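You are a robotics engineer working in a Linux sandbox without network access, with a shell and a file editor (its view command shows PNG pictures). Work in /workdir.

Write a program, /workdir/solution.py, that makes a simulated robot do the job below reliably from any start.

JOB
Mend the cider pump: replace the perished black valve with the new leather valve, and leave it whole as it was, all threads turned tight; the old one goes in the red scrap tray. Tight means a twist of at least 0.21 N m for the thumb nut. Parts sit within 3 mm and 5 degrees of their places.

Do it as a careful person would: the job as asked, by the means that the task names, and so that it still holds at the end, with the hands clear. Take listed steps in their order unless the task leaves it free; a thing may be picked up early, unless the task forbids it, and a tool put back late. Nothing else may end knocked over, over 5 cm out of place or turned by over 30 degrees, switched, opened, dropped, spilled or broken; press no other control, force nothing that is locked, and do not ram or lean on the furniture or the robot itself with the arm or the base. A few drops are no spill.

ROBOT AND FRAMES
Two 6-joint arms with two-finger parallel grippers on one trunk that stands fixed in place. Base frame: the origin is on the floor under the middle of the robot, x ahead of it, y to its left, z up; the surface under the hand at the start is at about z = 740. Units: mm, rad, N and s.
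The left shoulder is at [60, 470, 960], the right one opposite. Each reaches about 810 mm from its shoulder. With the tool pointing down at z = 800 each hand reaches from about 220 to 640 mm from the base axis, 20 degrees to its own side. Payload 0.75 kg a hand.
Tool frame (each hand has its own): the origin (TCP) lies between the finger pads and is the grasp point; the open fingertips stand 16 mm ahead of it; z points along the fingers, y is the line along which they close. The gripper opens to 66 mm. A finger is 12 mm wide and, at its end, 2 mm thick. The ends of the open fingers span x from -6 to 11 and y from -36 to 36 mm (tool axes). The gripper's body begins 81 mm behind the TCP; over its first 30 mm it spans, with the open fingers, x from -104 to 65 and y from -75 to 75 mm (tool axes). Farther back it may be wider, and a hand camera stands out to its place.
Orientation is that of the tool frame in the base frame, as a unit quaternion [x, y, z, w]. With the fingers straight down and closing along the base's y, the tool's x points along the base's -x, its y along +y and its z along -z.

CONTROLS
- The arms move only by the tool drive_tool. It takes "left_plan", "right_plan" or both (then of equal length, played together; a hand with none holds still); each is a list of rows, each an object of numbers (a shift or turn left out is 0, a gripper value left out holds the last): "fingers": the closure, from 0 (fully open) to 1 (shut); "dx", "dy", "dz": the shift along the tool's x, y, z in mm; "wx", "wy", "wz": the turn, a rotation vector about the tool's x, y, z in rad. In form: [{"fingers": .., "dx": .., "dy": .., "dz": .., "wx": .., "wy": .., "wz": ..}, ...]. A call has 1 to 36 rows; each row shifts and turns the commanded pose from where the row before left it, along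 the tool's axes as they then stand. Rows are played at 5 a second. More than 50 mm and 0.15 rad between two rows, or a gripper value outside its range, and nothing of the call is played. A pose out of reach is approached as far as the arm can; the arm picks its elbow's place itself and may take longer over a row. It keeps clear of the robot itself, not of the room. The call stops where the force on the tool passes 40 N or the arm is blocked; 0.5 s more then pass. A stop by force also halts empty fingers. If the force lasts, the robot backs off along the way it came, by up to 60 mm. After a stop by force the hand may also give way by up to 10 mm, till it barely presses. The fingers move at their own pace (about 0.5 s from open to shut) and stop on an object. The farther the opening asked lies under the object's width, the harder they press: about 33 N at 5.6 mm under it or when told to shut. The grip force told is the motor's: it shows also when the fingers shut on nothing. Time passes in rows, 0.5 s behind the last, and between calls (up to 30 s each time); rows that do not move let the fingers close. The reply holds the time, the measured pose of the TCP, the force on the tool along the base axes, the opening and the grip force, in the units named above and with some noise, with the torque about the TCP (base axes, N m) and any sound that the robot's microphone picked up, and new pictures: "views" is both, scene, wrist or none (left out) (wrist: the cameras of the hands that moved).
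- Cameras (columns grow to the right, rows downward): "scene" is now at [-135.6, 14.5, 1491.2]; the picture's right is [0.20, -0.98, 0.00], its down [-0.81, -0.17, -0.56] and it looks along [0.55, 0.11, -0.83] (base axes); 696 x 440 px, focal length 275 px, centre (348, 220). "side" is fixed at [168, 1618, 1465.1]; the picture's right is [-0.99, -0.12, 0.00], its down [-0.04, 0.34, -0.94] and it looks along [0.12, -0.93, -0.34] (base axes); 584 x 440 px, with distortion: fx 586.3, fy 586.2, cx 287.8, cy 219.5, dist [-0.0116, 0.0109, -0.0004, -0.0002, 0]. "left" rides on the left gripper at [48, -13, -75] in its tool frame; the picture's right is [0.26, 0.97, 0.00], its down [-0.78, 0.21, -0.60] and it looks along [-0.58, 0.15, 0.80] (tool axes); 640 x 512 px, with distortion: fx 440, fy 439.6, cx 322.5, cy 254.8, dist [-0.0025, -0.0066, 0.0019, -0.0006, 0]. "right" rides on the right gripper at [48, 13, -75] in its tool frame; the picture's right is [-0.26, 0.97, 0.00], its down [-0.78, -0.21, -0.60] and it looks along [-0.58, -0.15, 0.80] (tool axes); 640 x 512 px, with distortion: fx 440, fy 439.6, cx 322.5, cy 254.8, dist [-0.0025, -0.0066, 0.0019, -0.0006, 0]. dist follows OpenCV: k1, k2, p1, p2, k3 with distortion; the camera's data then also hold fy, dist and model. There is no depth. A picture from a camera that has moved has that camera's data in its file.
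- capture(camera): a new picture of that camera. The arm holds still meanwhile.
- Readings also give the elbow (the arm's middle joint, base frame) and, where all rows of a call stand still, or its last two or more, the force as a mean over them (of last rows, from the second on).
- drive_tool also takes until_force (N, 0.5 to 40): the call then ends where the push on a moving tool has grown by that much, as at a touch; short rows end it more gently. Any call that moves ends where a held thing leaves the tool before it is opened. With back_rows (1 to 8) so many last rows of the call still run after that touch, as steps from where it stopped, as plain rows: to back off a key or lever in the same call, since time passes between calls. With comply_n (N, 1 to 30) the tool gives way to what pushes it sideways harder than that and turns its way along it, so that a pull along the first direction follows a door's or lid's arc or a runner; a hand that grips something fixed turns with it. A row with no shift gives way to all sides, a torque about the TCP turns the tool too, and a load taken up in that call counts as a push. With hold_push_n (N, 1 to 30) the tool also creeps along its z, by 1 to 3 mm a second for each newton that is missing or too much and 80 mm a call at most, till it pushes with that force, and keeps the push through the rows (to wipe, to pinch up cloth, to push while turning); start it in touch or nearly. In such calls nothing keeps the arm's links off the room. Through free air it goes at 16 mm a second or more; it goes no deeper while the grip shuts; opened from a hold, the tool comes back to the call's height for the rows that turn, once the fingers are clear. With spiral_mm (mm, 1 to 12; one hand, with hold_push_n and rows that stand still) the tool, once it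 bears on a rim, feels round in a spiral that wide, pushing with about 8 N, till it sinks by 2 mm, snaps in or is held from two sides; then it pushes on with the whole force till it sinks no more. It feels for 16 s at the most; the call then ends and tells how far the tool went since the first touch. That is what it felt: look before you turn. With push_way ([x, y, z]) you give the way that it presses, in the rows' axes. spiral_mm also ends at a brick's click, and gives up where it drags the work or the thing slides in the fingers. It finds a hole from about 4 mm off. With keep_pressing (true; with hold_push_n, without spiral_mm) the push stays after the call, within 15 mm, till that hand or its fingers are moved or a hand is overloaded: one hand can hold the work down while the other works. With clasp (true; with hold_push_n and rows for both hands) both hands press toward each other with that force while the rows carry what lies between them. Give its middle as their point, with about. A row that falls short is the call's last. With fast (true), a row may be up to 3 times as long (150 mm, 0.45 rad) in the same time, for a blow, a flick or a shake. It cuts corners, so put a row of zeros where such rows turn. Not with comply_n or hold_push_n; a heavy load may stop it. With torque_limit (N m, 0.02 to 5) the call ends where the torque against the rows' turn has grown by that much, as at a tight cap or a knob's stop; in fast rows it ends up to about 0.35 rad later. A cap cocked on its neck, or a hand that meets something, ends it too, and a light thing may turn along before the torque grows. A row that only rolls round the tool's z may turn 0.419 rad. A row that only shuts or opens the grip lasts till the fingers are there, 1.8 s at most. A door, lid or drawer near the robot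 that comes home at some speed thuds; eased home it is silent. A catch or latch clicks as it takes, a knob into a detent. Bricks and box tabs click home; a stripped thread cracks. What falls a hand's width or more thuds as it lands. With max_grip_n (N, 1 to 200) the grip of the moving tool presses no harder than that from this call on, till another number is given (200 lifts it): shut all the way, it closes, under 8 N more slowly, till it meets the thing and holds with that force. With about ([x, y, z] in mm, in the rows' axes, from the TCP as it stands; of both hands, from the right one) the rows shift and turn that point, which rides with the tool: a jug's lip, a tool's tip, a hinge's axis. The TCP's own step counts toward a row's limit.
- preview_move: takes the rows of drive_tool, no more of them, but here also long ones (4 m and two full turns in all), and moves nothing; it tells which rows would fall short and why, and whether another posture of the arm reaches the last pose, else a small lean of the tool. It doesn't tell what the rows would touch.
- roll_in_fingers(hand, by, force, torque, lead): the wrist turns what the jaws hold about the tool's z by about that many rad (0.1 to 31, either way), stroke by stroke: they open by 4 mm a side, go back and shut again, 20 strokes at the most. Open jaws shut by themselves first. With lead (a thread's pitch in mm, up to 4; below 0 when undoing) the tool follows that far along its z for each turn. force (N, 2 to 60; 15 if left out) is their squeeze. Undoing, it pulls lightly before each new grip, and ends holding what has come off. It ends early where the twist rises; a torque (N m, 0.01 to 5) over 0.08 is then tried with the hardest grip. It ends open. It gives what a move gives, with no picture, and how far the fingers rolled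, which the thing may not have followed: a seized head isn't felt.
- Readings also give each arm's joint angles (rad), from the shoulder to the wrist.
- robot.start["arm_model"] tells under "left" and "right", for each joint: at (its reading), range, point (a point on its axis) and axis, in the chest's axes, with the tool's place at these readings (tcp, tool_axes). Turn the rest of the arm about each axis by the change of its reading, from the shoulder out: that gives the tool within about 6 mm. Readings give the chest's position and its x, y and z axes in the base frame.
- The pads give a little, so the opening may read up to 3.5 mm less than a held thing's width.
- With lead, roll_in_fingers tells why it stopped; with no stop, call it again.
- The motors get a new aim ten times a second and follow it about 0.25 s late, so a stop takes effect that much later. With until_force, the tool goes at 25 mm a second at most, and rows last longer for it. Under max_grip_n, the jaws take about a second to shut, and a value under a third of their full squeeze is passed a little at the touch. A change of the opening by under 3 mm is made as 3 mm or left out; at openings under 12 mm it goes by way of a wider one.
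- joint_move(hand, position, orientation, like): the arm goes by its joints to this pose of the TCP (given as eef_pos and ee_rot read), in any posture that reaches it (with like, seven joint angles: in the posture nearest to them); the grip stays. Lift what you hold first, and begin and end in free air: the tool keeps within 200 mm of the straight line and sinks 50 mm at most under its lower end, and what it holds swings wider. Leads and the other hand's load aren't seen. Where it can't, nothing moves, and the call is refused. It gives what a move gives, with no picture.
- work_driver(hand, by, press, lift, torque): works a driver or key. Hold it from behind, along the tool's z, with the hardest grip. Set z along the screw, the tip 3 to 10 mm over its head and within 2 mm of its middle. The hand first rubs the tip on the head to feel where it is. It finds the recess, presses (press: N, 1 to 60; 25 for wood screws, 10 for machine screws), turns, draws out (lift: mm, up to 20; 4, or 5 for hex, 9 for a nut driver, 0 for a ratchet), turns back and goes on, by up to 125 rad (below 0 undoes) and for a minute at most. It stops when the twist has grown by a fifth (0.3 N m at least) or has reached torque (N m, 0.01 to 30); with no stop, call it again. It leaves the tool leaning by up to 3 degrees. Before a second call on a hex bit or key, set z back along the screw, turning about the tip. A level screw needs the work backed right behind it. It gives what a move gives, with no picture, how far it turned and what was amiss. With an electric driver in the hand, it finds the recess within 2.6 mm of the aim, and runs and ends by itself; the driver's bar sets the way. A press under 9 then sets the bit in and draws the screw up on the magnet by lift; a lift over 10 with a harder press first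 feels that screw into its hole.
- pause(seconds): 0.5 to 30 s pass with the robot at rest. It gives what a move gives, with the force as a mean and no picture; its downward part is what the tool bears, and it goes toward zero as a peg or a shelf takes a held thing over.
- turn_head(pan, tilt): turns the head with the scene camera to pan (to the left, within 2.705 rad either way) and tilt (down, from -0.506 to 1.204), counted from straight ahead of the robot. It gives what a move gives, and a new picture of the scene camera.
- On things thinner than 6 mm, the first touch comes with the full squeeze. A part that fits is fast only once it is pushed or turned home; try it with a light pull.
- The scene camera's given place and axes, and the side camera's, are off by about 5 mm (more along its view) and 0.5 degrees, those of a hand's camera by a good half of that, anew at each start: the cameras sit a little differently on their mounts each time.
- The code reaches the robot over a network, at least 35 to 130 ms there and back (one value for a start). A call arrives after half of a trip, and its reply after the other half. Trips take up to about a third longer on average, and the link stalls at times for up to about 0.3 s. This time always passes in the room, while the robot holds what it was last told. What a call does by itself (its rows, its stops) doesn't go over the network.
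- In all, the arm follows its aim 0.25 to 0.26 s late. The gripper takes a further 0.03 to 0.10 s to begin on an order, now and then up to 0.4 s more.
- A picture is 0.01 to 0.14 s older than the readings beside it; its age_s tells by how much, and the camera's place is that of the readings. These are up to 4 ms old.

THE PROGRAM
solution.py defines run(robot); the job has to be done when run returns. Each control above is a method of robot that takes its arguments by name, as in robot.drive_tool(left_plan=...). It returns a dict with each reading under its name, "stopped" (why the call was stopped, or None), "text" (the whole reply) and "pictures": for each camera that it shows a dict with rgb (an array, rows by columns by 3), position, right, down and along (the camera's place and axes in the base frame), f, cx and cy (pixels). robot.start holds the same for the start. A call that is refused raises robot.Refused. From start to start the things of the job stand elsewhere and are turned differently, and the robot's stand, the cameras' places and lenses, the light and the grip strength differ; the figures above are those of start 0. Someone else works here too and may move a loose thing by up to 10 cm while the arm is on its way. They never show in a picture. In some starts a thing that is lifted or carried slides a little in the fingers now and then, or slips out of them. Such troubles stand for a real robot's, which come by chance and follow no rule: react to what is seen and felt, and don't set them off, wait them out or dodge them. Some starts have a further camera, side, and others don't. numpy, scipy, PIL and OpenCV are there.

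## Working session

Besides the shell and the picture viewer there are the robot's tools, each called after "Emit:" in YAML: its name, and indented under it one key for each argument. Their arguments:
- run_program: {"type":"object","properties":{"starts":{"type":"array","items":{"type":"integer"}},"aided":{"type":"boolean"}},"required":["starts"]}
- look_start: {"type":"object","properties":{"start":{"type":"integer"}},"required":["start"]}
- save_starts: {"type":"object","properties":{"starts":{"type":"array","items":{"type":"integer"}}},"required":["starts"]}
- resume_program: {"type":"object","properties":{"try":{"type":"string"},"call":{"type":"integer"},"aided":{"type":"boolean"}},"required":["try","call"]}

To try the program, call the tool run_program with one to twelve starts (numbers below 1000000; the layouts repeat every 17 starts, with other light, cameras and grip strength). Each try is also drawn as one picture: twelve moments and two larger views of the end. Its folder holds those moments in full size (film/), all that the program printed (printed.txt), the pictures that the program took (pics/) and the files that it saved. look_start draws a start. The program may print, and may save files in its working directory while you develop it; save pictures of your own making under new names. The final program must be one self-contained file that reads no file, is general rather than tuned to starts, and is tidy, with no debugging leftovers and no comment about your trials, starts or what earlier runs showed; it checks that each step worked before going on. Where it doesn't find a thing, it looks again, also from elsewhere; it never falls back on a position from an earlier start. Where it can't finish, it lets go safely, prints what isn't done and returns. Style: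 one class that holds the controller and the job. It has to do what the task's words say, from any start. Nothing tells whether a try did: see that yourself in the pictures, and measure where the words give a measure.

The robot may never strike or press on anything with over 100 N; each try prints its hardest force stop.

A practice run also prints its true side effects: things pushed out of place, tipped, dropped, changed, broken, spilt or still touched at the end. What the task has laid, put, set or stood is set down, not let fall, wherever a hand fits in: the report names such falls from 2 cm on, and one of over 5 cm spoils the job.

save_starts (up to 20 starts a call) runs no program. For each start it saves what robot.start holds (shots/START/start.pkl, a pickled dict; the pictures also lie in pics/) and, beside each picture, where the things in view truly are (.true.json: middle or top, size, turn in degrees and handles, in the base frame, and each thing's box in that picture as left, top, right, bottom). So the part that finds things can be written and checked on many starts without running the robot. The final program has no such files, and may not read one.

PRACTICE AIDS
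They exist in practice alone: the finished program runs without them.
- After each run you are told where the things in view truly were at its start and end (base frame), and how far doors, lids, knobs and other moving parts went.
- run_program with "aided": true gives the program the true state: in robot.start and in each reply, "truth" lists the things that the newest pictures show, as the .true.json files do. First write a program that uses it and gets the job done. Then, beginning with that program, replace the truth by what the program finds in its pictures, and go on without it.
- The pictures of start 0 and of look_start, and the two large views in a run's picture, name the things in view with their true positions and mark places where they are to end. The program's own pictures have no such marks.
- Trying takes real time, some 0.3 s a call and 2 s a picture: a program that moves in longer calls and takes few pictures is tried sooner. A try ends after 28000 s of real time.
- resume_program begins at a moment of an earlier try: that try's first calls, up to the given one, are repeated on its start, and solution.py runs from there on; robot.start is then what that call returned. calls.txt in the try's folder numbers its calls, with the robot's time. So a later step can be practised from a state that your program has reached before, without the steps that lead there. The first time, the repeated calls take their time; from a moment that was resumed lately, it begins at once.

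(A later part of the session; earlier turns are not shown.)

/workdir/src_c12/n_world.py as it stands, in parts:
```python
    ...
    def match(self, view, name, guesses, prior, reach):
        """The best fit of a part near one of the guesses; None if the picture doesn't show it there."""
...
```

```bash
cd /workdir && cat > ev.py <<'E'
import sys,re,glob
for r in sys.argv[1:]:
  for d in sorted(glob.glob('runs/'+r+'*')):
    print('==',d);out=[];last=None
    for l in open(d+'/dev.txt'):
        l=l.strip();m=re.match(r'#(\d+) (t\d+ )?(.*)',l)
        if not m: continue
        n,t=m[1],m[3];k=None
        if 'STEP' in t: k='\n'+t[9:]+' #'+n
        elif t.startswith('DROP'): k='DROP'+('w' if 'way' in t else '')
        elif t.startswith('discover') and 'True' in t and not re.search('tray|foot',t): w=t.split();k='d%s:%s'%(w[-4],w[-1][:3])
        elif 'FALLEN' in t: k='GRIP#'+n
        elif t.startswith('release'): k='rel'+t[-4:]
        elif t.startswith('RECOVER') and 'notice_slips' not in t: k='R(%s #%s)'%(re.findall(r'in (\w+)',t)[-1] if ' in ' in t else '',n)
        elif t.startswith('STOP'): k='STOP(%s #%s)'%('slip' if 'left the tool' in t else t[30:60],n)
        elif t.startswith('Stopped'): k='FAIL(%s #%s)'%(t[14:],n)
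        elif t.startswith('TRUE'): k='T(%s)'%re.sub(r'\s+|array|head|\'',' ',t[5:])
        if k: out.append(k)
    print(' '.join(out)[:2500])
E
python3 ev.py 043_start107 043_start109 043_start11
```

```text
== runs/043_start107

0 search #0 d1:0.0 
1 first nut #20 DROP d26:0.9 GRIP#125 rel0.00 d26:0.0 
2 second nut #157 DROPw d1:0.0 d1:0.0 d26:1.5 GRIP#287 rel0.45 d26:0.0 
3 plunger #321 rel0.00 
4 barrel #355 DROP d6:1.5 GRIP#388 rel0.00 
5 guard #420 DROP d30:0.0 
6 old valve #460 DROP rel0.00 
7 new valve #543 DROPw 
8 plunger #574 DROP T(fell knob [331. 278. 873.] tilt 0 way 0.00 (   ,  ([ -8. , -15. , 38.5]), 779.0, 0))
== runs/043_start109

0 search #0 d1:0.0 
1 first nut #20 DROPw d26:0.0 
2 second nut #131 DROP d1:0.0 d26:0.0 
3 plunger #260 rel0.00 
4 barrel #296 DROP d6:1.5 GRIP#333 rel0.00 
5 guard #365 DROPw d4:0.0 d4:0.0 d30:0.0 
6 old valve #423 DROPw d14:0.0 d14:3.1 GRIP#470 R(centre #493) d14:0.0 d14:3.1 GRIP#506 R(centre #529) d14:3.1 GRIP#534 R(centre #558) d14:0.0 d14:3.1 GRIP#571 R(centre #595) d14:3.1 GRIP#600 rel1.50 R(centre #649) d14:3.1 GRIP#654 rel1.50 R(centre #677) FAIL(dev limit #677) 
7 new valve #679 DROP d14:0.0 STOP(slip #731) d7:3.1 d7:3.1 d1:0.0 d7:3.1 d1:0.0 d7:3.1 d7:3.1 d1:0.0 d7:2.3 d7:2.3 FAIL(I cannot find the new valve #808) 
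8 plunger #810 DROP T(fell knob [297. 309. 873.] tilt 0 way 0.00 (   ,  ([-17. , 5. , 38.5]), 779.0, 0))
== runs/043_start111

0 search #0 d1:0.0 
1 first nut #22 DROP d1:0.0 d1:0.0 FAIL(I cannot find the first nut #177) 
2 second nut #179 DROPw d13:3.1 d13:1.5 d1:0.0 d13:0.9 d1:0.0 d13:1.5 d13:3.1 d13:1.5 d1:0.0 d26:1.5 GRIP#345 rel0.15 d26:0.0 
3 plunger #378 rel0.00 
4 barrel #418 DROP d1:0.0 
5 guard #450 DROP d30:0.0 
6 old valve #483 DROPw d14:3.1 GRIP#518 rel1.50 d1:0.0 d14:3.1 GRIP#554 d14:3.1 GRIP#562 rel1.50 d1:0.0 d14:3.1 GRIP#596 STOP(slip #609) d14:3.1 GRIP#615 rel1.50 d1:0.0 d14:3.1 GRIP#649 rel1.50 FAIL(dev limit #675) 
7 new valve #677 DROP d14:0.0 rel0.00 
8 plunger #740 DROP T(fell knob [187. 357. 845.] tilt 46 way -2.45 (   ,  ([ -4.3, -17.5, 41.8]), 772.0, 41)) T(hang knob [ 190. 357. 1011.] tilt 1 way -2.34 (   ,  ([ -4.9, -20. , -100.2]), 779.0, 5)) T(hang18 knob [ 190. 357. 1012.] tilt 1 way -2.34 (   ,  ([ -4.9, -20. , -101.2]), 779.0, 5)) T(hang11 knob [ 190. 357. 1012.] tilt 1 way -2.34 (   ,  ([ -4.9, -20. , -101.2]), 779.0, 5)) rel0.00 T(set knob [315. 487. 758.] tilt 0 way 0.81 (   ,  ([ 26.2, 12.3, -21.7]), 779.0, 5))
== runs/043_start112

0 search #0 d1:0.0 
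1 first nut #20 DROP d1:0.0 d13:0.9 d26:1.5 GRIP#133 rel0.45 d26:0.0 
2 second nut #165 DROP d1:0.0 d26:1.5 GRIP#279 rel0.15 d26:0.0 
3 plunger #312 rel0.00 
4 barrel #350 DROP d6:1.5 GRIP#385 rel0.00 
5 guard #414 DROPw d4:0.0 d30:3.1 GRIP#447 d30:3.1 GRIP#455 rel1.50 d30:1.5 GRIP#488 rel0.00 d30:0.0 
6 old valve #518 DROPw d14:3.1 d14:3.1 
7 new valve #561 DROP d7:2.3 d14:3.1 GRIP#600 d14:3.1 GRIP#608 d7:2.3 d14:3.1 GRIP#624 d14:3.1 GRIP#632 d14:3.1 GRIP#640 d14:3.1 GRIP#648 FAIL(dev limit #651) 
8 plunger #653 DROP T(fell knob [ 246. -461. 873.] tilt 2 way 0.46 (   ,  ([-0.3, 19.3, 38.7]), 779.0, 2))
== runs/043_start114

0 search #0 d1:0.0 
1 first nut #20 DROPw d26:0.0 
2 second nut #133 DROP d26:0.0 
3 plunger #266 rel0.00 
4 barrel #301 DROP d6:1.5 FAIL(I cannot find the barrel #386) 
5 guard #388 FAIL(I cannot find the barrel #433) 
6 old valve #435 FAIL(I cannot find the barrel #484) 
7 new valve #486 FAIL(I cannot find the barrel #531) 
8 plunger #533 d6:1.5 GRIP#551 rel0.00 R(locate #576) DROP T(fell knob [425. 369. 846.] tilt 46 way -0.41 (   ,  ([ 8.1, -15.8, 40.6]), 772.0, 41)) T(hang knob [ 425. 370. 1003.] tilt 5 way 0.00 (   ,  ([ 10.5, -16. , 39.1]), 909.0, 5)) T(hang18 knob [ 425. 370. 1004.] tilt 5 way 0.00 (   ,  ([ 10.3, -17. , 39.1]), 910.0, 5)) T(hang11 knob [ 425. 371. 1005.] tilt 5 way 0.00 (   ,  ([ 10., -17., 39.]), 911.0, 5)) rel0.00 T(set knob [279. 437. 873.] tilt 0 way 0.00 (   ,  ([ 9. , -16. , 38.5]), 779.0, 0))
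== runs/043_start115

0 search #0 d1:0.0 
1 first nut #20 DROPw d26:1.5 GRIP#136 d26:0.0 
2 second nut #145 DROP d13:0.9 d1:0.0 d13:1.5 d1:0.0 d26:1.5 FAIL(I cannot get at the fallen second nut #303) 
3 plunger #305 rel0.00 
4 barrel #336 DROP d6:1.5 GRIP#367 rel0.15 
5 guard #398 DROPw d4:0.0 d30:0.0 
6 old valve #432 DROP rel0.00 
7 new valve #523 DROP d14:3.1 GRIP#554 rel1.50 d7:3.1 d14:3.1 GRIP#589 STOP(slip #601) d14:3.1 GRIP#607 rel1.50 d7:3.1 d14:3.1 GRIP#641 d14:3.1 GRIP#649 rel1.50 d7:3.1 d14:3.1 GRIP#684 rel1.50 FAIL(dev limit #709) 
8 plunger #711 DROP T(fell knob [ 270. -275. 855.] tilt 38 way -2.04 (   ,  ([ -6. , -17.5, 41.8]), 773.0, 34)) T(hang knob [ 268. -276. 1013.] tilt 8 way -2.13 (   ,  ([ -6.8, -17.9, 39.2]), 918.0, 8)) T(hang18 knob [ 268. -277. 1015.] tilt 8 way -2.13 (   ,  ([ -5.8, -17.9, 39.1]), 920.0, 8)) T(hang11 knob [ 268. -277. 1015.] tilt 4 way -2.21 (   ,  ([ -6. , -18.3, 39.6]), 921.0, 4)) rel0.00 T(set knob [ 287. -229. 873.] tilt 0 way 0.00 (   ,  ([ 5. , -19. , 38.5]), 779.0, 0))
== runs/043_start116

0 search #0 d1:0.0 
1 first nut #20 DROPw d26:0.0 
2 second nut #127 DROPw d13:0.9 d1:0.0 d1:0.0 d13:0.9 d1:0.0 d13:1.5 d26:0.9 FAIL(I cannot get at the fallen second nut #311) 
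3 plunger #313 rel0.00 
4 barrel #348 DROP d1:0.0 FAIL(I cannot find the barrel #421) 
5 guard #423 DROP d30:0.0 
6 old valve #457 d1:0.0 FAIL(I cannot find the barrel #506) 
7 new valve #508 d1:0.0 DROPw d1:0.0 d14:0.0 d1:0.0 FAIL(I cannot find the barrel #613) 
8 plunger #615 FAIL(I cannot find the barrel #656)
== runs/043_start118

0 search #0 d1:0.0 
1 first nut #20 DROPw d26:3.1 GRIP#123 d26:3.1 GRIP#131 d26:3.1 GRIP#139 d26:3.1 GRIP#147 d26:3.1 GRIP#155 d26:3.1 GRIP#163 FAIL(dev limit #166) 
2 second nut #168 DROP d1:0.0 d26:1.5 GRIP#275 rel0.45 d26:0.0 
3 plunger #307 rel0.00 
4 barrel #341 DROP d6:1.5 GRIP#376 rel0.00 
5 guard #405 DROP d30:0.0 
6 old valve #440 DROP d7:2.3 d7:2.3 d7:2.3 d7:2.3 d7:2.3 d14:2.3 FAIL(I cannot get at the fallen old valve #519) 
7 new valve #521 DROP d1:0.0 d1:0.0 FAIL(I cannot find the new valve #594) 
8 plunger #596 DROP T(fell knob [ 176. -323. 850.] tilt 43 way 2.55 (   ,  ([-19.3, -1. , 39.8]), 772.0, 41)) T(hang knob [ 175. -323. 1015.] tilt 34 way 2.34 (   ,  ([ -8.4, -2.5, -112.3]), 773.0, 34)) T(hang18 knob [ 175. -323. 1016.] tilt 34 way 2.34 (   ,  ([ -8.3, -2.5, -113.3]), 773.0, 34)) T(hang11 knob [ 175. -324. 1017.] tilt 34 way 2.36 (   ,  ([ -8.3, -2.7, -114.1]), 773.0, 34)) rel0.00 T(set knob [ 233. -274. 760.] tilt 34 way 1.16 (   ,  ([10.6, 27.1, 47.3]), 773.0, 34))
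```

```bash
cd /workdir
cat > lg.py <<'E'
import sys,re,glob
d=glob.glob('runs/'+sys.argv[1]+'*')[0];a,b=int(sys.argv[2]),int(sys.argv[3]);pat=sys.argv[4] if len(sys.argv)>4 else '.'
for l in open(d+'/dev.txt'):
    m=re.match(r'\s*#(\d+) (t\d+ )?(.*)',l)
    if m and a<=int(m[1])<=b and re.search(pat,m[3]):
        t=m[3]
        if t.startswith('RECOVER'): t=t[:20]+str(re.findall(r'in (\w+)',t))
        print(m[1],re.sub(r'\s+',' ',t).replace('.0,',',').replace('.0]',']').replace('[ ','[')[:135])
E
python3 lg.py 043_start118 112 140; echo; python3 lg.py 043_start111 120 177 "v[0-9]+ "; echo; python3 lg.py 043_start105 440 470
```

```text
112 slide to 20 x2: 21.0 aside [0.4 0.1 0.5] [-0.3 0.9] F [-2.9, 3.5, -3]
113 v14 first nut ok q0.94 c0.69 n88 d [0.1 -0.8 -1.6] tilt 0.8 err [0.5 -1.5 -1.1] true [349, 111, 940] yaw 84 tilt 1
114 DROP on way first nut [390.6 146.1 873.1]
115 SOUND heard: thud
117 RECOVER first nut ['['drive', 'notice_slips']
120 went left [297.4 155.7 907.7] off [-0.8 0.1 0.6] 4s
121 v15 first nut BAD q0.22 c0.00 n41 d [10.3 3.8 3.5] tilt 0.1 err [-12.3 -29.4 3.5] true [412, 183, 749] yaw -171 tilt 180
121 v15 first nut ok q0.96 c0.71 n53 d [21.5 31.6 -3.2] tilt 0.3 err [-1.1 -1.5 -3.2] true [412, 183, 749] yaw -171 tilt 180
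122 went left [367.4 200.6 800.4] off [-0. 0.8 0.9] 3s
123 v16 first nut ok q0.83 c0.39 n101 d [418.6 174.3 753. ] tilt 177.5 err [4.1 -4.7 -5. ] true [412, 183, 749] yaw -171 tilt 180
123 discover first nut 26 True tilt 3.14
123 take first nut left lean 2.54 merit 1.00 to FALLEN 3.14 way -1.18
125 went left [420.5 200.9 779.9] off [-0. 0.7 -0.7] 6s
126 v17 first nut BAD q0.99 c0.06 n143 d [-5.5 -1.2 -2.5] tilt 179.0 err [-1.6 -5.4 -7.5] true [412, 183, 749] yaw -171 tilt 180
126 v17 first nut BAD q0.97 c0.06 n143 d [-5.3 -1.2 -2.6] tilt 178.0 err [-1.6 -5.4 -7.6] true [412, 183, 749] yaw -171 tilt 180
126 RECOVER first nut ['['drive', 'notice_slips']
128 went left [323.6 180.5 903. ] off [-0.7 -0.2 0.7] 5s
129 v18 first nut ok q0.94 c0.69 n71 d [-1.1 3.6 2.9] tilt 179.4 err [2.8 -0.8 -2.1] true [412, 183, 749] yaw -171 tilt 180
130 went left [371.3 201. 801.8] off [-0.5 -0.2 0.2] 3s
131 v19 first nut ok q0.79 c0.41 n103 d [419. 174.6 753.3] tilt 175.8 err [3.9 -4.6 -4.7] true [412, 183, 749] yaw -171 tilt 180
131 discover first nut 26 True tilt 3.14
131 take first nut left lean 2.54 merit 1.00 to FALLEN 3.14 way -2.32
133 went left [420.9 201.1 780.2] off [0.4 1.1 -1.1] 6s
134 v20 first nut BAD q0.99 c0.06 n142 d [-6.4 -1.4 -2.8] tilt 179.0 err [-1.9 -5.5 -7.5] true [412, 183, 749] yaw -171 tilt 180
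134 v20 first nut BAD q0.97 c0.07 n142 d [-6. -1.7 -2.9] tilt 178.3 err [-1.9 -5.6 -7.5] true [412, 183, 749] yaw -171 tilt 180
134 RECOVER first nut ['['drive', 'notice_slips']
136 went left [324. 180.7 903.3] off [-0.6 0.3 0.6] 5s
137 v21 first nut ok q0.89 c0.68 n71 d [-0.7 3.3 1.1] tilt 179.4 err [3.5 -0.8 -3.6] true [412, 183, 749] yaw -171 tilt 180
138 went left [372. 201. 800.2] off [-0.4 -0.3 0.9] 3s
139 v22 first nut ok q0.80 c0.38 n105 d [416.7 175.3 755.6] tilt 175.9 err [1.4 -3.3 -2.3] true [412, 183, 749] yaw -171 tilt 180
139 discover first nut 26 True tilt 3.14
139 take first nut left lean 2.54 merit 1.00 to FALLEN 3.14 way 2.99

124 v15 first nut ok q0.91 c0.81 n89 d [-0.1 -0.6 -1. ] tilt 0.8 err [-0.7 -0.6 -1.6] true [374, 174, 944] yaw 136 tilt 1
134 v16 first nut BAD q0.20 c0.23 n71 d [-18.3 -6.7 -3.4] tilt 52.1 err [22.9 -2.3 -10.9] true [404, 321, 753] yaw -14 tilt 90
134 v16 first nut BAD q0.45 c0.50 n68 d [-32.4 -4.6 -14.8] tilt 52.9 err [8.9 -0.2 -22.3] true [404, 321, 753] yaw -14 tilt 90
136 v17 first nut BAD q0.00 c1.00 n0 d [373.7 -2.3 740. ] tilt 0.0 err [-9.3 -59.6 -156. ] true [385, 60, 905] yaw -84 tilt 0
136 v17 first nut BAD q0.00 c1.00 n0 d [381.6 1.5 747.1] tilt 52.1 err [2.2 -62. -152.4] true [385, 60, 905] yaw -84 tilt 0
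138 v18 first nut BAD q0.00 c1.00 n0 d [383.2 161.7 740. ] tilt 0.0 err [0.2 104.3 -156. ] true [385, 60, 905] yaw -84 tilt 0
138 v18 first nut BAD q0.51 c0.14 n22 d [429.7 485.7 750.6] tilt 90.1 err [33.1 174.5 -2.4] true [404, 321, 753] yaw -14 tilt 90
140 v19 first nut BAD q0.61 c0.11 n35 d [397.7 325. 741.8] tilt 0.2 err [-4.4 6.7 -2.2] true [404, 321, 753] yaw -14 tilt 90
140 v19 first nut BAD q0.40 c0.00 n32 d [475.8 493.8 763.5] tilt 52.4 err [70.1 169.3 16. ] true [404, 321, 753] yaw -14 tilt 90
142 v20 first nut ok q0.70 c0.57 n36 d [395.9 310.8 748.3] tilt 1.4 err [-6.2 -7.7 4.3] true [404, 321, 753] yaw -14 tilt 90
144 v21 first nut BAD q0.47 c0.33 n58 d [-1.7 2.9 1.4] tilt 0.1 err [-7.8 -4.6 5.7] true [404, 321, 753] yaw -14 tilt 90
144 v21 first nut BAD q0.50 c0.33 n58 d [-3.8 2.6 5.2] tilt 0.4 err [-9.9 -5. 9.5] true [404, 321, 753] yaw -14 tilt 90
144 v20 first nut BAD q0.00 c1.00 n0 d [483.5 28.6 747.1] tilt 52.1 err [96.9 -22.6 -152.4] true [385, 60, 905] yaw -84 tilt 0
146 v22 first nut ok q0.66 c0.62 n35 d [408. 320.1 733. ] tilt 0.9 err [6.1 1.8 -11. ] true [404, 321, 753] yaw -14 tilt 90
148 v23 first nut BAD q0.47 c0.37 n54 d [-3.3 -4.5 -4.3] tilt 0.1 err [2.6 -2.8 -15.3] true [404, 321, 753] yaw -14 tilt 90
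148 v23 first nut BAD q0.49 c0.39 n54 d [-1.1 -4.2 -7.9] tilt 0.3 err [4.9 -2.4 -18.8] true [404, 321, 753] yaw -14 tilt 90
148 v22 first nut BAD q0.00 c1.00 n0 d [573.3 9.9 747.1] tilt 52.1 err [186.7 -41.2 -152.4] true [385, 60, 905] yaw -84 tilt 0
151 v24 first nut BAD q0.00 c1.00 n0 d [392. 51.6 740. ] tilt 0.0 err [9. -5.8 -156. ] true [385, 60, 905] yaw -84 tilt 0
151 v24 first nut BAD q0.69 c0.00 n31 d [604.7 183.5 739.9] tilt 50.7 err [209.6 -134.6 -7.4] true [404, 321, 753] yaw -14 tilt 90
153 v25 first nut BAD q0.00 c1.00 n0 d [573.3 168.9 740. ] tilt 0.0 err [190.3 111.6 -156. ] true [385, 60, 905] yaw -84 tilt 0
153 v25 first nut BAD q0.00 c1.00 n0 d [580.3 168.9 747.1] tilt 52.1 err [190.2 111.6 -152.4] true [385, 60, 905] yaw -84 tilt 0
155 v26 first nut BAD q0.39 c0.09 n37 d [495. -434.5 739.4] tilt 0.4 err [112.1 -491.8 -156.6] true [385, 60, 905] yaw -84 tilt 0
155 v26 first nut BAD q0.67 c0.00 n23 d [652.8 -435.4 756.4] tilt 89.0 err [266.6 -501.2 -148.5] true [385, 60, 905] yaw -84 tilt 0
157 v27 first nut BAD q0.50 c0.00 n35 d [432.4 -143.5 742. ] tilt 0.3 err [49.4 -200.8 -154. ] true [385, 60, 905] yaw -84 tilt 0
157 v27 first nut BAD q0.78 c0.00 n31 d [442. -134.9 745.2] tilt 49.8 err [65.8 -191.9 -154. ] true [385, 60, 905] yaw -84 tilt 0
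160 v28 first nut BAD q0.62 c0.00 n38 d [625.5 346.5 750. ] tilt 0.7 err [223.4 28.2 6. ] true [404, 321, 753] yaw -14 tilt 90
160 v28 first nut BAD q0.46 c0.21 n46 d [407. 322.1 739. ] tilt 179.9 err [4.9 3.8 -23. ] true [404, 321, 753] yaw -14 tilt 90
162 v29 first nut BAD q0.42 c0.21 n42 d [403.6 318.2 728.4] tilt 0.5 err [1.6 -0. -15.6] true [404, 321, 753] yaw -14 tilt 90
162 v29 first nut BAD q0.52 c0.22 n46 d [410.1 315.2 742.1] tilt 52.6 err [1. -2.9 -5.4] true [404, 321, 753] yaw -14 tilt 90
164 v30 first nut BAD q0.63 c0.19 n38 d [395.2 325. 743.1] tilt 0.5 err [-6.9 6.7 -0.9] true [404, 321, 753] yaw -14 tilt 90
164 v30 first nut BAD q0.52 c0.25 n36 d [449.5 472.1 751.8] tilt 51.9 err [40.4 153.5 4.4] true [404, 321, 753] yaw -14 tilt 90
166 v31 first nut BAD q0.00 c1.00 n0 d [465.1 36.6 740. ] tilt 0.0 err [82.1 -20.7 -156. ] true [385, 60, 905] yaw -84 tilt 0
166 v31 first nut BAD q0.00 c1.00 n0 d [471.9 32.8 754. ] tilt 90.0 err [84.3 -32.3 -151. ] true [385, 60, 905] yaw -84 tilt 0
168 v32 first nut BAD q0.00 c1.00 n0 d [606.4 16. 740. ] tilt 0.0 err [223.4 -41.3 -156. ] true [385, 60, 905] yaw -84 tilt 0
168 v32 first nut BAD q0.00 c1.00 n0 d [613.4 16. 747.1] tilt 52.1 err [223.3 -41.3 -152.4] true [385, 60, 905] yaw -84 tilt 0
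171 v33 first nut BAD q0.54 c0.00 n36 d [620.8 150.4 736.5] tilt 0.1 err [237.8 93.1 -159.5] true [385, 60, 905] yaw -84 tilt 0
171 v33 first nut BAD q0.74 c0.00 n34 d [607.3 151.7 743.8] tilt 49.1 err [231.1 94.7 -155.3] true [385, 60, 905] yaw -84 tilt 0
173 v34 first nut BAD q0.00 c1.00 n0 d [614.3 197.9 740. ] tilt 0.0 err [212.3 -120.4 -4. ] true [404, 321, 753] yaw -14 tilt 90
173 v34 first nut BAD q0.00 c1.00 n0 d [617.9 197.9 747.1] tilt 52.1 err [208.8 -120.4 -0.4] true [404, 321, 753] yaw -14 tilt 90
175 v35 first nut BAD q0.33 c0.12 n39 d [516.9 -429.7 739.5] tilt 0.1 err [133.8 -487. -156.5] true [385, 60, 905] yaw -84 tilt 0
175 v35 first nut BAD q0.67 c0.00 n42 d [668.5 -438.9 768.6] tilt 90.4 err [282.6 -504.8 -136.5] true [385, 60, 905] yaw -84 tilt 0
177 v36 first nut BAD q0.53 c0.00 n17 d [575.1 -148.1 723.2] tilt 0.7 err [192. -205.5 -172.8] true [385, 60, 905] yaw -84 tilt 0
177 v36 first nut BAD q0.73 c0.00 n52 d [241.8 -469.1 756.6] tilt 89.2 err [-135.9 -519.2 -148.2] true [385, 60, 905] yaw -84 tilt 0

440 slide to 22 x4: 22.3 aside [0.3 0.1 0.6] [-0.2 -0.2] F [3.5, 5.1, -5.3]
441 v65 guard ok q0.93 c1.00 n273 d [-0.2 0.1 0. ] tilt 179.8 err [4.7 2.7 1.9] true [301, -188, 776] yaw 51 tilt 180
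442 went right [311.8 -168.4 805.5] off [-0.6 0.1 -0.6] 35s
443 v66 guard ok q0.90 c1.00 n271 d [-0.1 0.4 0.4] tilt 103.3 err [3.2 5. 1.2] true [320, -176, 795] yaw -128 tilt 103
444 settle x0 [1.2 0.6 0.6] [0.3 -0.4 0.1]
449 slide to -14 x5: -0.3 aside [0.5 0.7 -1.1] [0.3 -2. ] F [-4, -3.1, 19.1]
449 release guard tilt 1.80
453 v67 guard ok q0.79 c1.00 n365 d [-2.4 -1.8 -1.8] tilt 94.5 err [2.7 5.7 1.7] true [319, -177, 763] yaw -132 tilt 96
453 RECOVER guard ['luti['drive', 'notice_slips']
456 went right [212.8 -190.6 930.3] off [0.4 0.3 -0.2] 4s
457 v68 guard BAD q0.53 c1.00 n177 d [0.3 -3.9 5.3] tilt 91.5 err [2.9 1.6 7.7] true [319, -177, 763] yaw -132 tilt 96
457 v68 guard ok q0.66 c1.00 n173 d [0.1 -3.9 5.9] tilt 93.4 err [2.5 1.5 7.8] true [319, -177, 763] yaw -132 tilt 96
458 went right [270.2 -184.3 843.1] off [0.1 -1.6 -1. ] 3s
459 v69 guard BAD q0.50 c1.00 n169 d [328.2 -173.2 731.6] tilt 9.9 err [17.8 2.1 -18.1] true [319, -177, 763] yaw -132 tilt 96
459 discover guard 30 False tilt 1.57
460 went right [114.6 -203.7 1098.4] off [-1.5 1. 1.5] 6s
461 v70 guard ok q0.66 c1.00 n78 d [324. -176. 727.3] tilt 5.4 err [14.8 -0.4 -22.3] true [319, -177, 763] yaw -132 tilt 96
461 discover guard 4 True tilt 0.00
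462 went right [225.6 -195.5 905.3] off [-1.3 -2.1 -1.3] 6s
463 v71 guard BAD q0.42 c1.00 n140 d [1.1 -0.3 -1.9] tilt 0.2 err [17. -1.3 -24.1] true [319, -177, 763] yaw -132 tilt 96
463 v71 guard BAD q0.42 c1.00 n138 d [1.7 0. -2.9] tilt 1.1 err [17.5 -0.8 -25.2] true [319, -177, 763] yaw -132 tilt 96
463 v70 guard ok q0.61 c1.00 n19 d [463.8 -58.6 758.4] tilt 89.7 err [142.2 116.1 -4.6] true [319, -177, 763] yaw -132 tilt 96
463 discover guard 14 True tilt 1.57
464 went right [351.7 -77. 922.9] off [-2.6 -1.3 0.9] 11s
465 v72 guard BAD q0.53 c1.00 n30 d [-6.8 -2.3 -1.8] tilt 90.0 err [135.4 113.4 -6.4] true [319, -177, 763] yaw -132 tilt 96
465 v72 guard BAD q0.55 c1.00 n31 d [-6. -4.7 -1.3] tilt 90.1 err [136.2 111.2 -6. ] true [319, -177, 763] yaw -132 tilt 96
466 went right [116.6 -112.7 1098.4] off [-0.1 2.1 0.2] 4s
467 v73 guard ok q0.70 c1.00 n76 d [324.3 -175.5 737.8] tilt 5.8 err [15.2 0.4 -11.8] true [319, -177, 763] yaw -132 tilt 96
467 discover guard 4 True tilt 0.00
468 went right [225.9 -195. 915.8] off [0.2 -0.3 -0. ] 6s
469 v74 guard BAD q0.42 c1.00 n139 d [-7.8 -0.2 -4.9] tilt 0.2 err [8.4 -0.8 -16.6] true [319, -177, 763] yaw -132 tilt 96
469 v74 guard BAD q0.46 c1.00 n141 d [-4.1 -0.3 1.6] tilt 4.1 err [11.4 -0.1 -10.2] true [319, -177, 763] yaw -132 tilt 96
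469 v73 guard ok q0.65 c1.00 n103 d [302.8 -161.4 772.3] tilt 93.7 err [2.5 2.4 8.4] true [319, -177, 763] yaw -132 tilt 96
469 discover guard 14 True tilt 1.57
470 went right [212.6 -193.6 936.8] off [-0.1 -1. 0.9] 10s
```

```bash
cd /workdir && ls && wc -l src/*.py && ls runs | tail -20
```

```text
V.pkl
__pycache__
dbg.py
dev.py
drop.py
e1.py
e11.py
e2.py
e3.py
errs.pkl
errs2.pkl
ev.py
exp.py
exp_base.py
fing.pkl
jumps.py
lay.py
lg.py
m0.txt
m1.txt
mk.sh
mock.py
mock2.py
mont.py
pics
rep.py
runs
shots
show.py
solution.py
src
src_c11
src_c12
src_c5
src_c7
src_c8
src_c9
src_old
start0
stats.py
t1.py
t10.py
t11.py
t12.py
t13.py
t14.py
t15.py
t16.py
t17.py
t18.py
t19.py
t2.py
t20.py
t21.py
t22.py
t23.py
t24.py
t25.py
t26.py
t27.py
t28.py
t29.py
t3.py
t30.py
t31.py
t32.py
t33.py
t34.py
t35.py
t36.py
t37.py
t38.py
t39.py
t4.py
t40.py
t41.py
t42.py
t43.py
t44.py
t45.py
t46.py
t47.py
t5.py
t6.py
t7.py
t8.py
t9.py
trk.py
v
x1.py
x2.py
x3.py
    86 src/a_geom.py
   144 src/b_solid.py
   103 src/c_parts.py
   284 src/d_view.py
   166 src/e_arm.py
    80 src/f_body.py
   222 src/m_core.py
   278 src/n_world.py
   201 src/o_plan.py
   411 src/p_job.py
     4 src/z_run.py
  1979 total
042_start2
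042_start20
042_start22
042_start24
042_start25
042_start26
042_start30
042_start33
043_start102
043_start104
043_start105
043_start106
043_start107
043_start109
043_start111
043_start112
043_start114
043_start115
043_start116
043_start118
```

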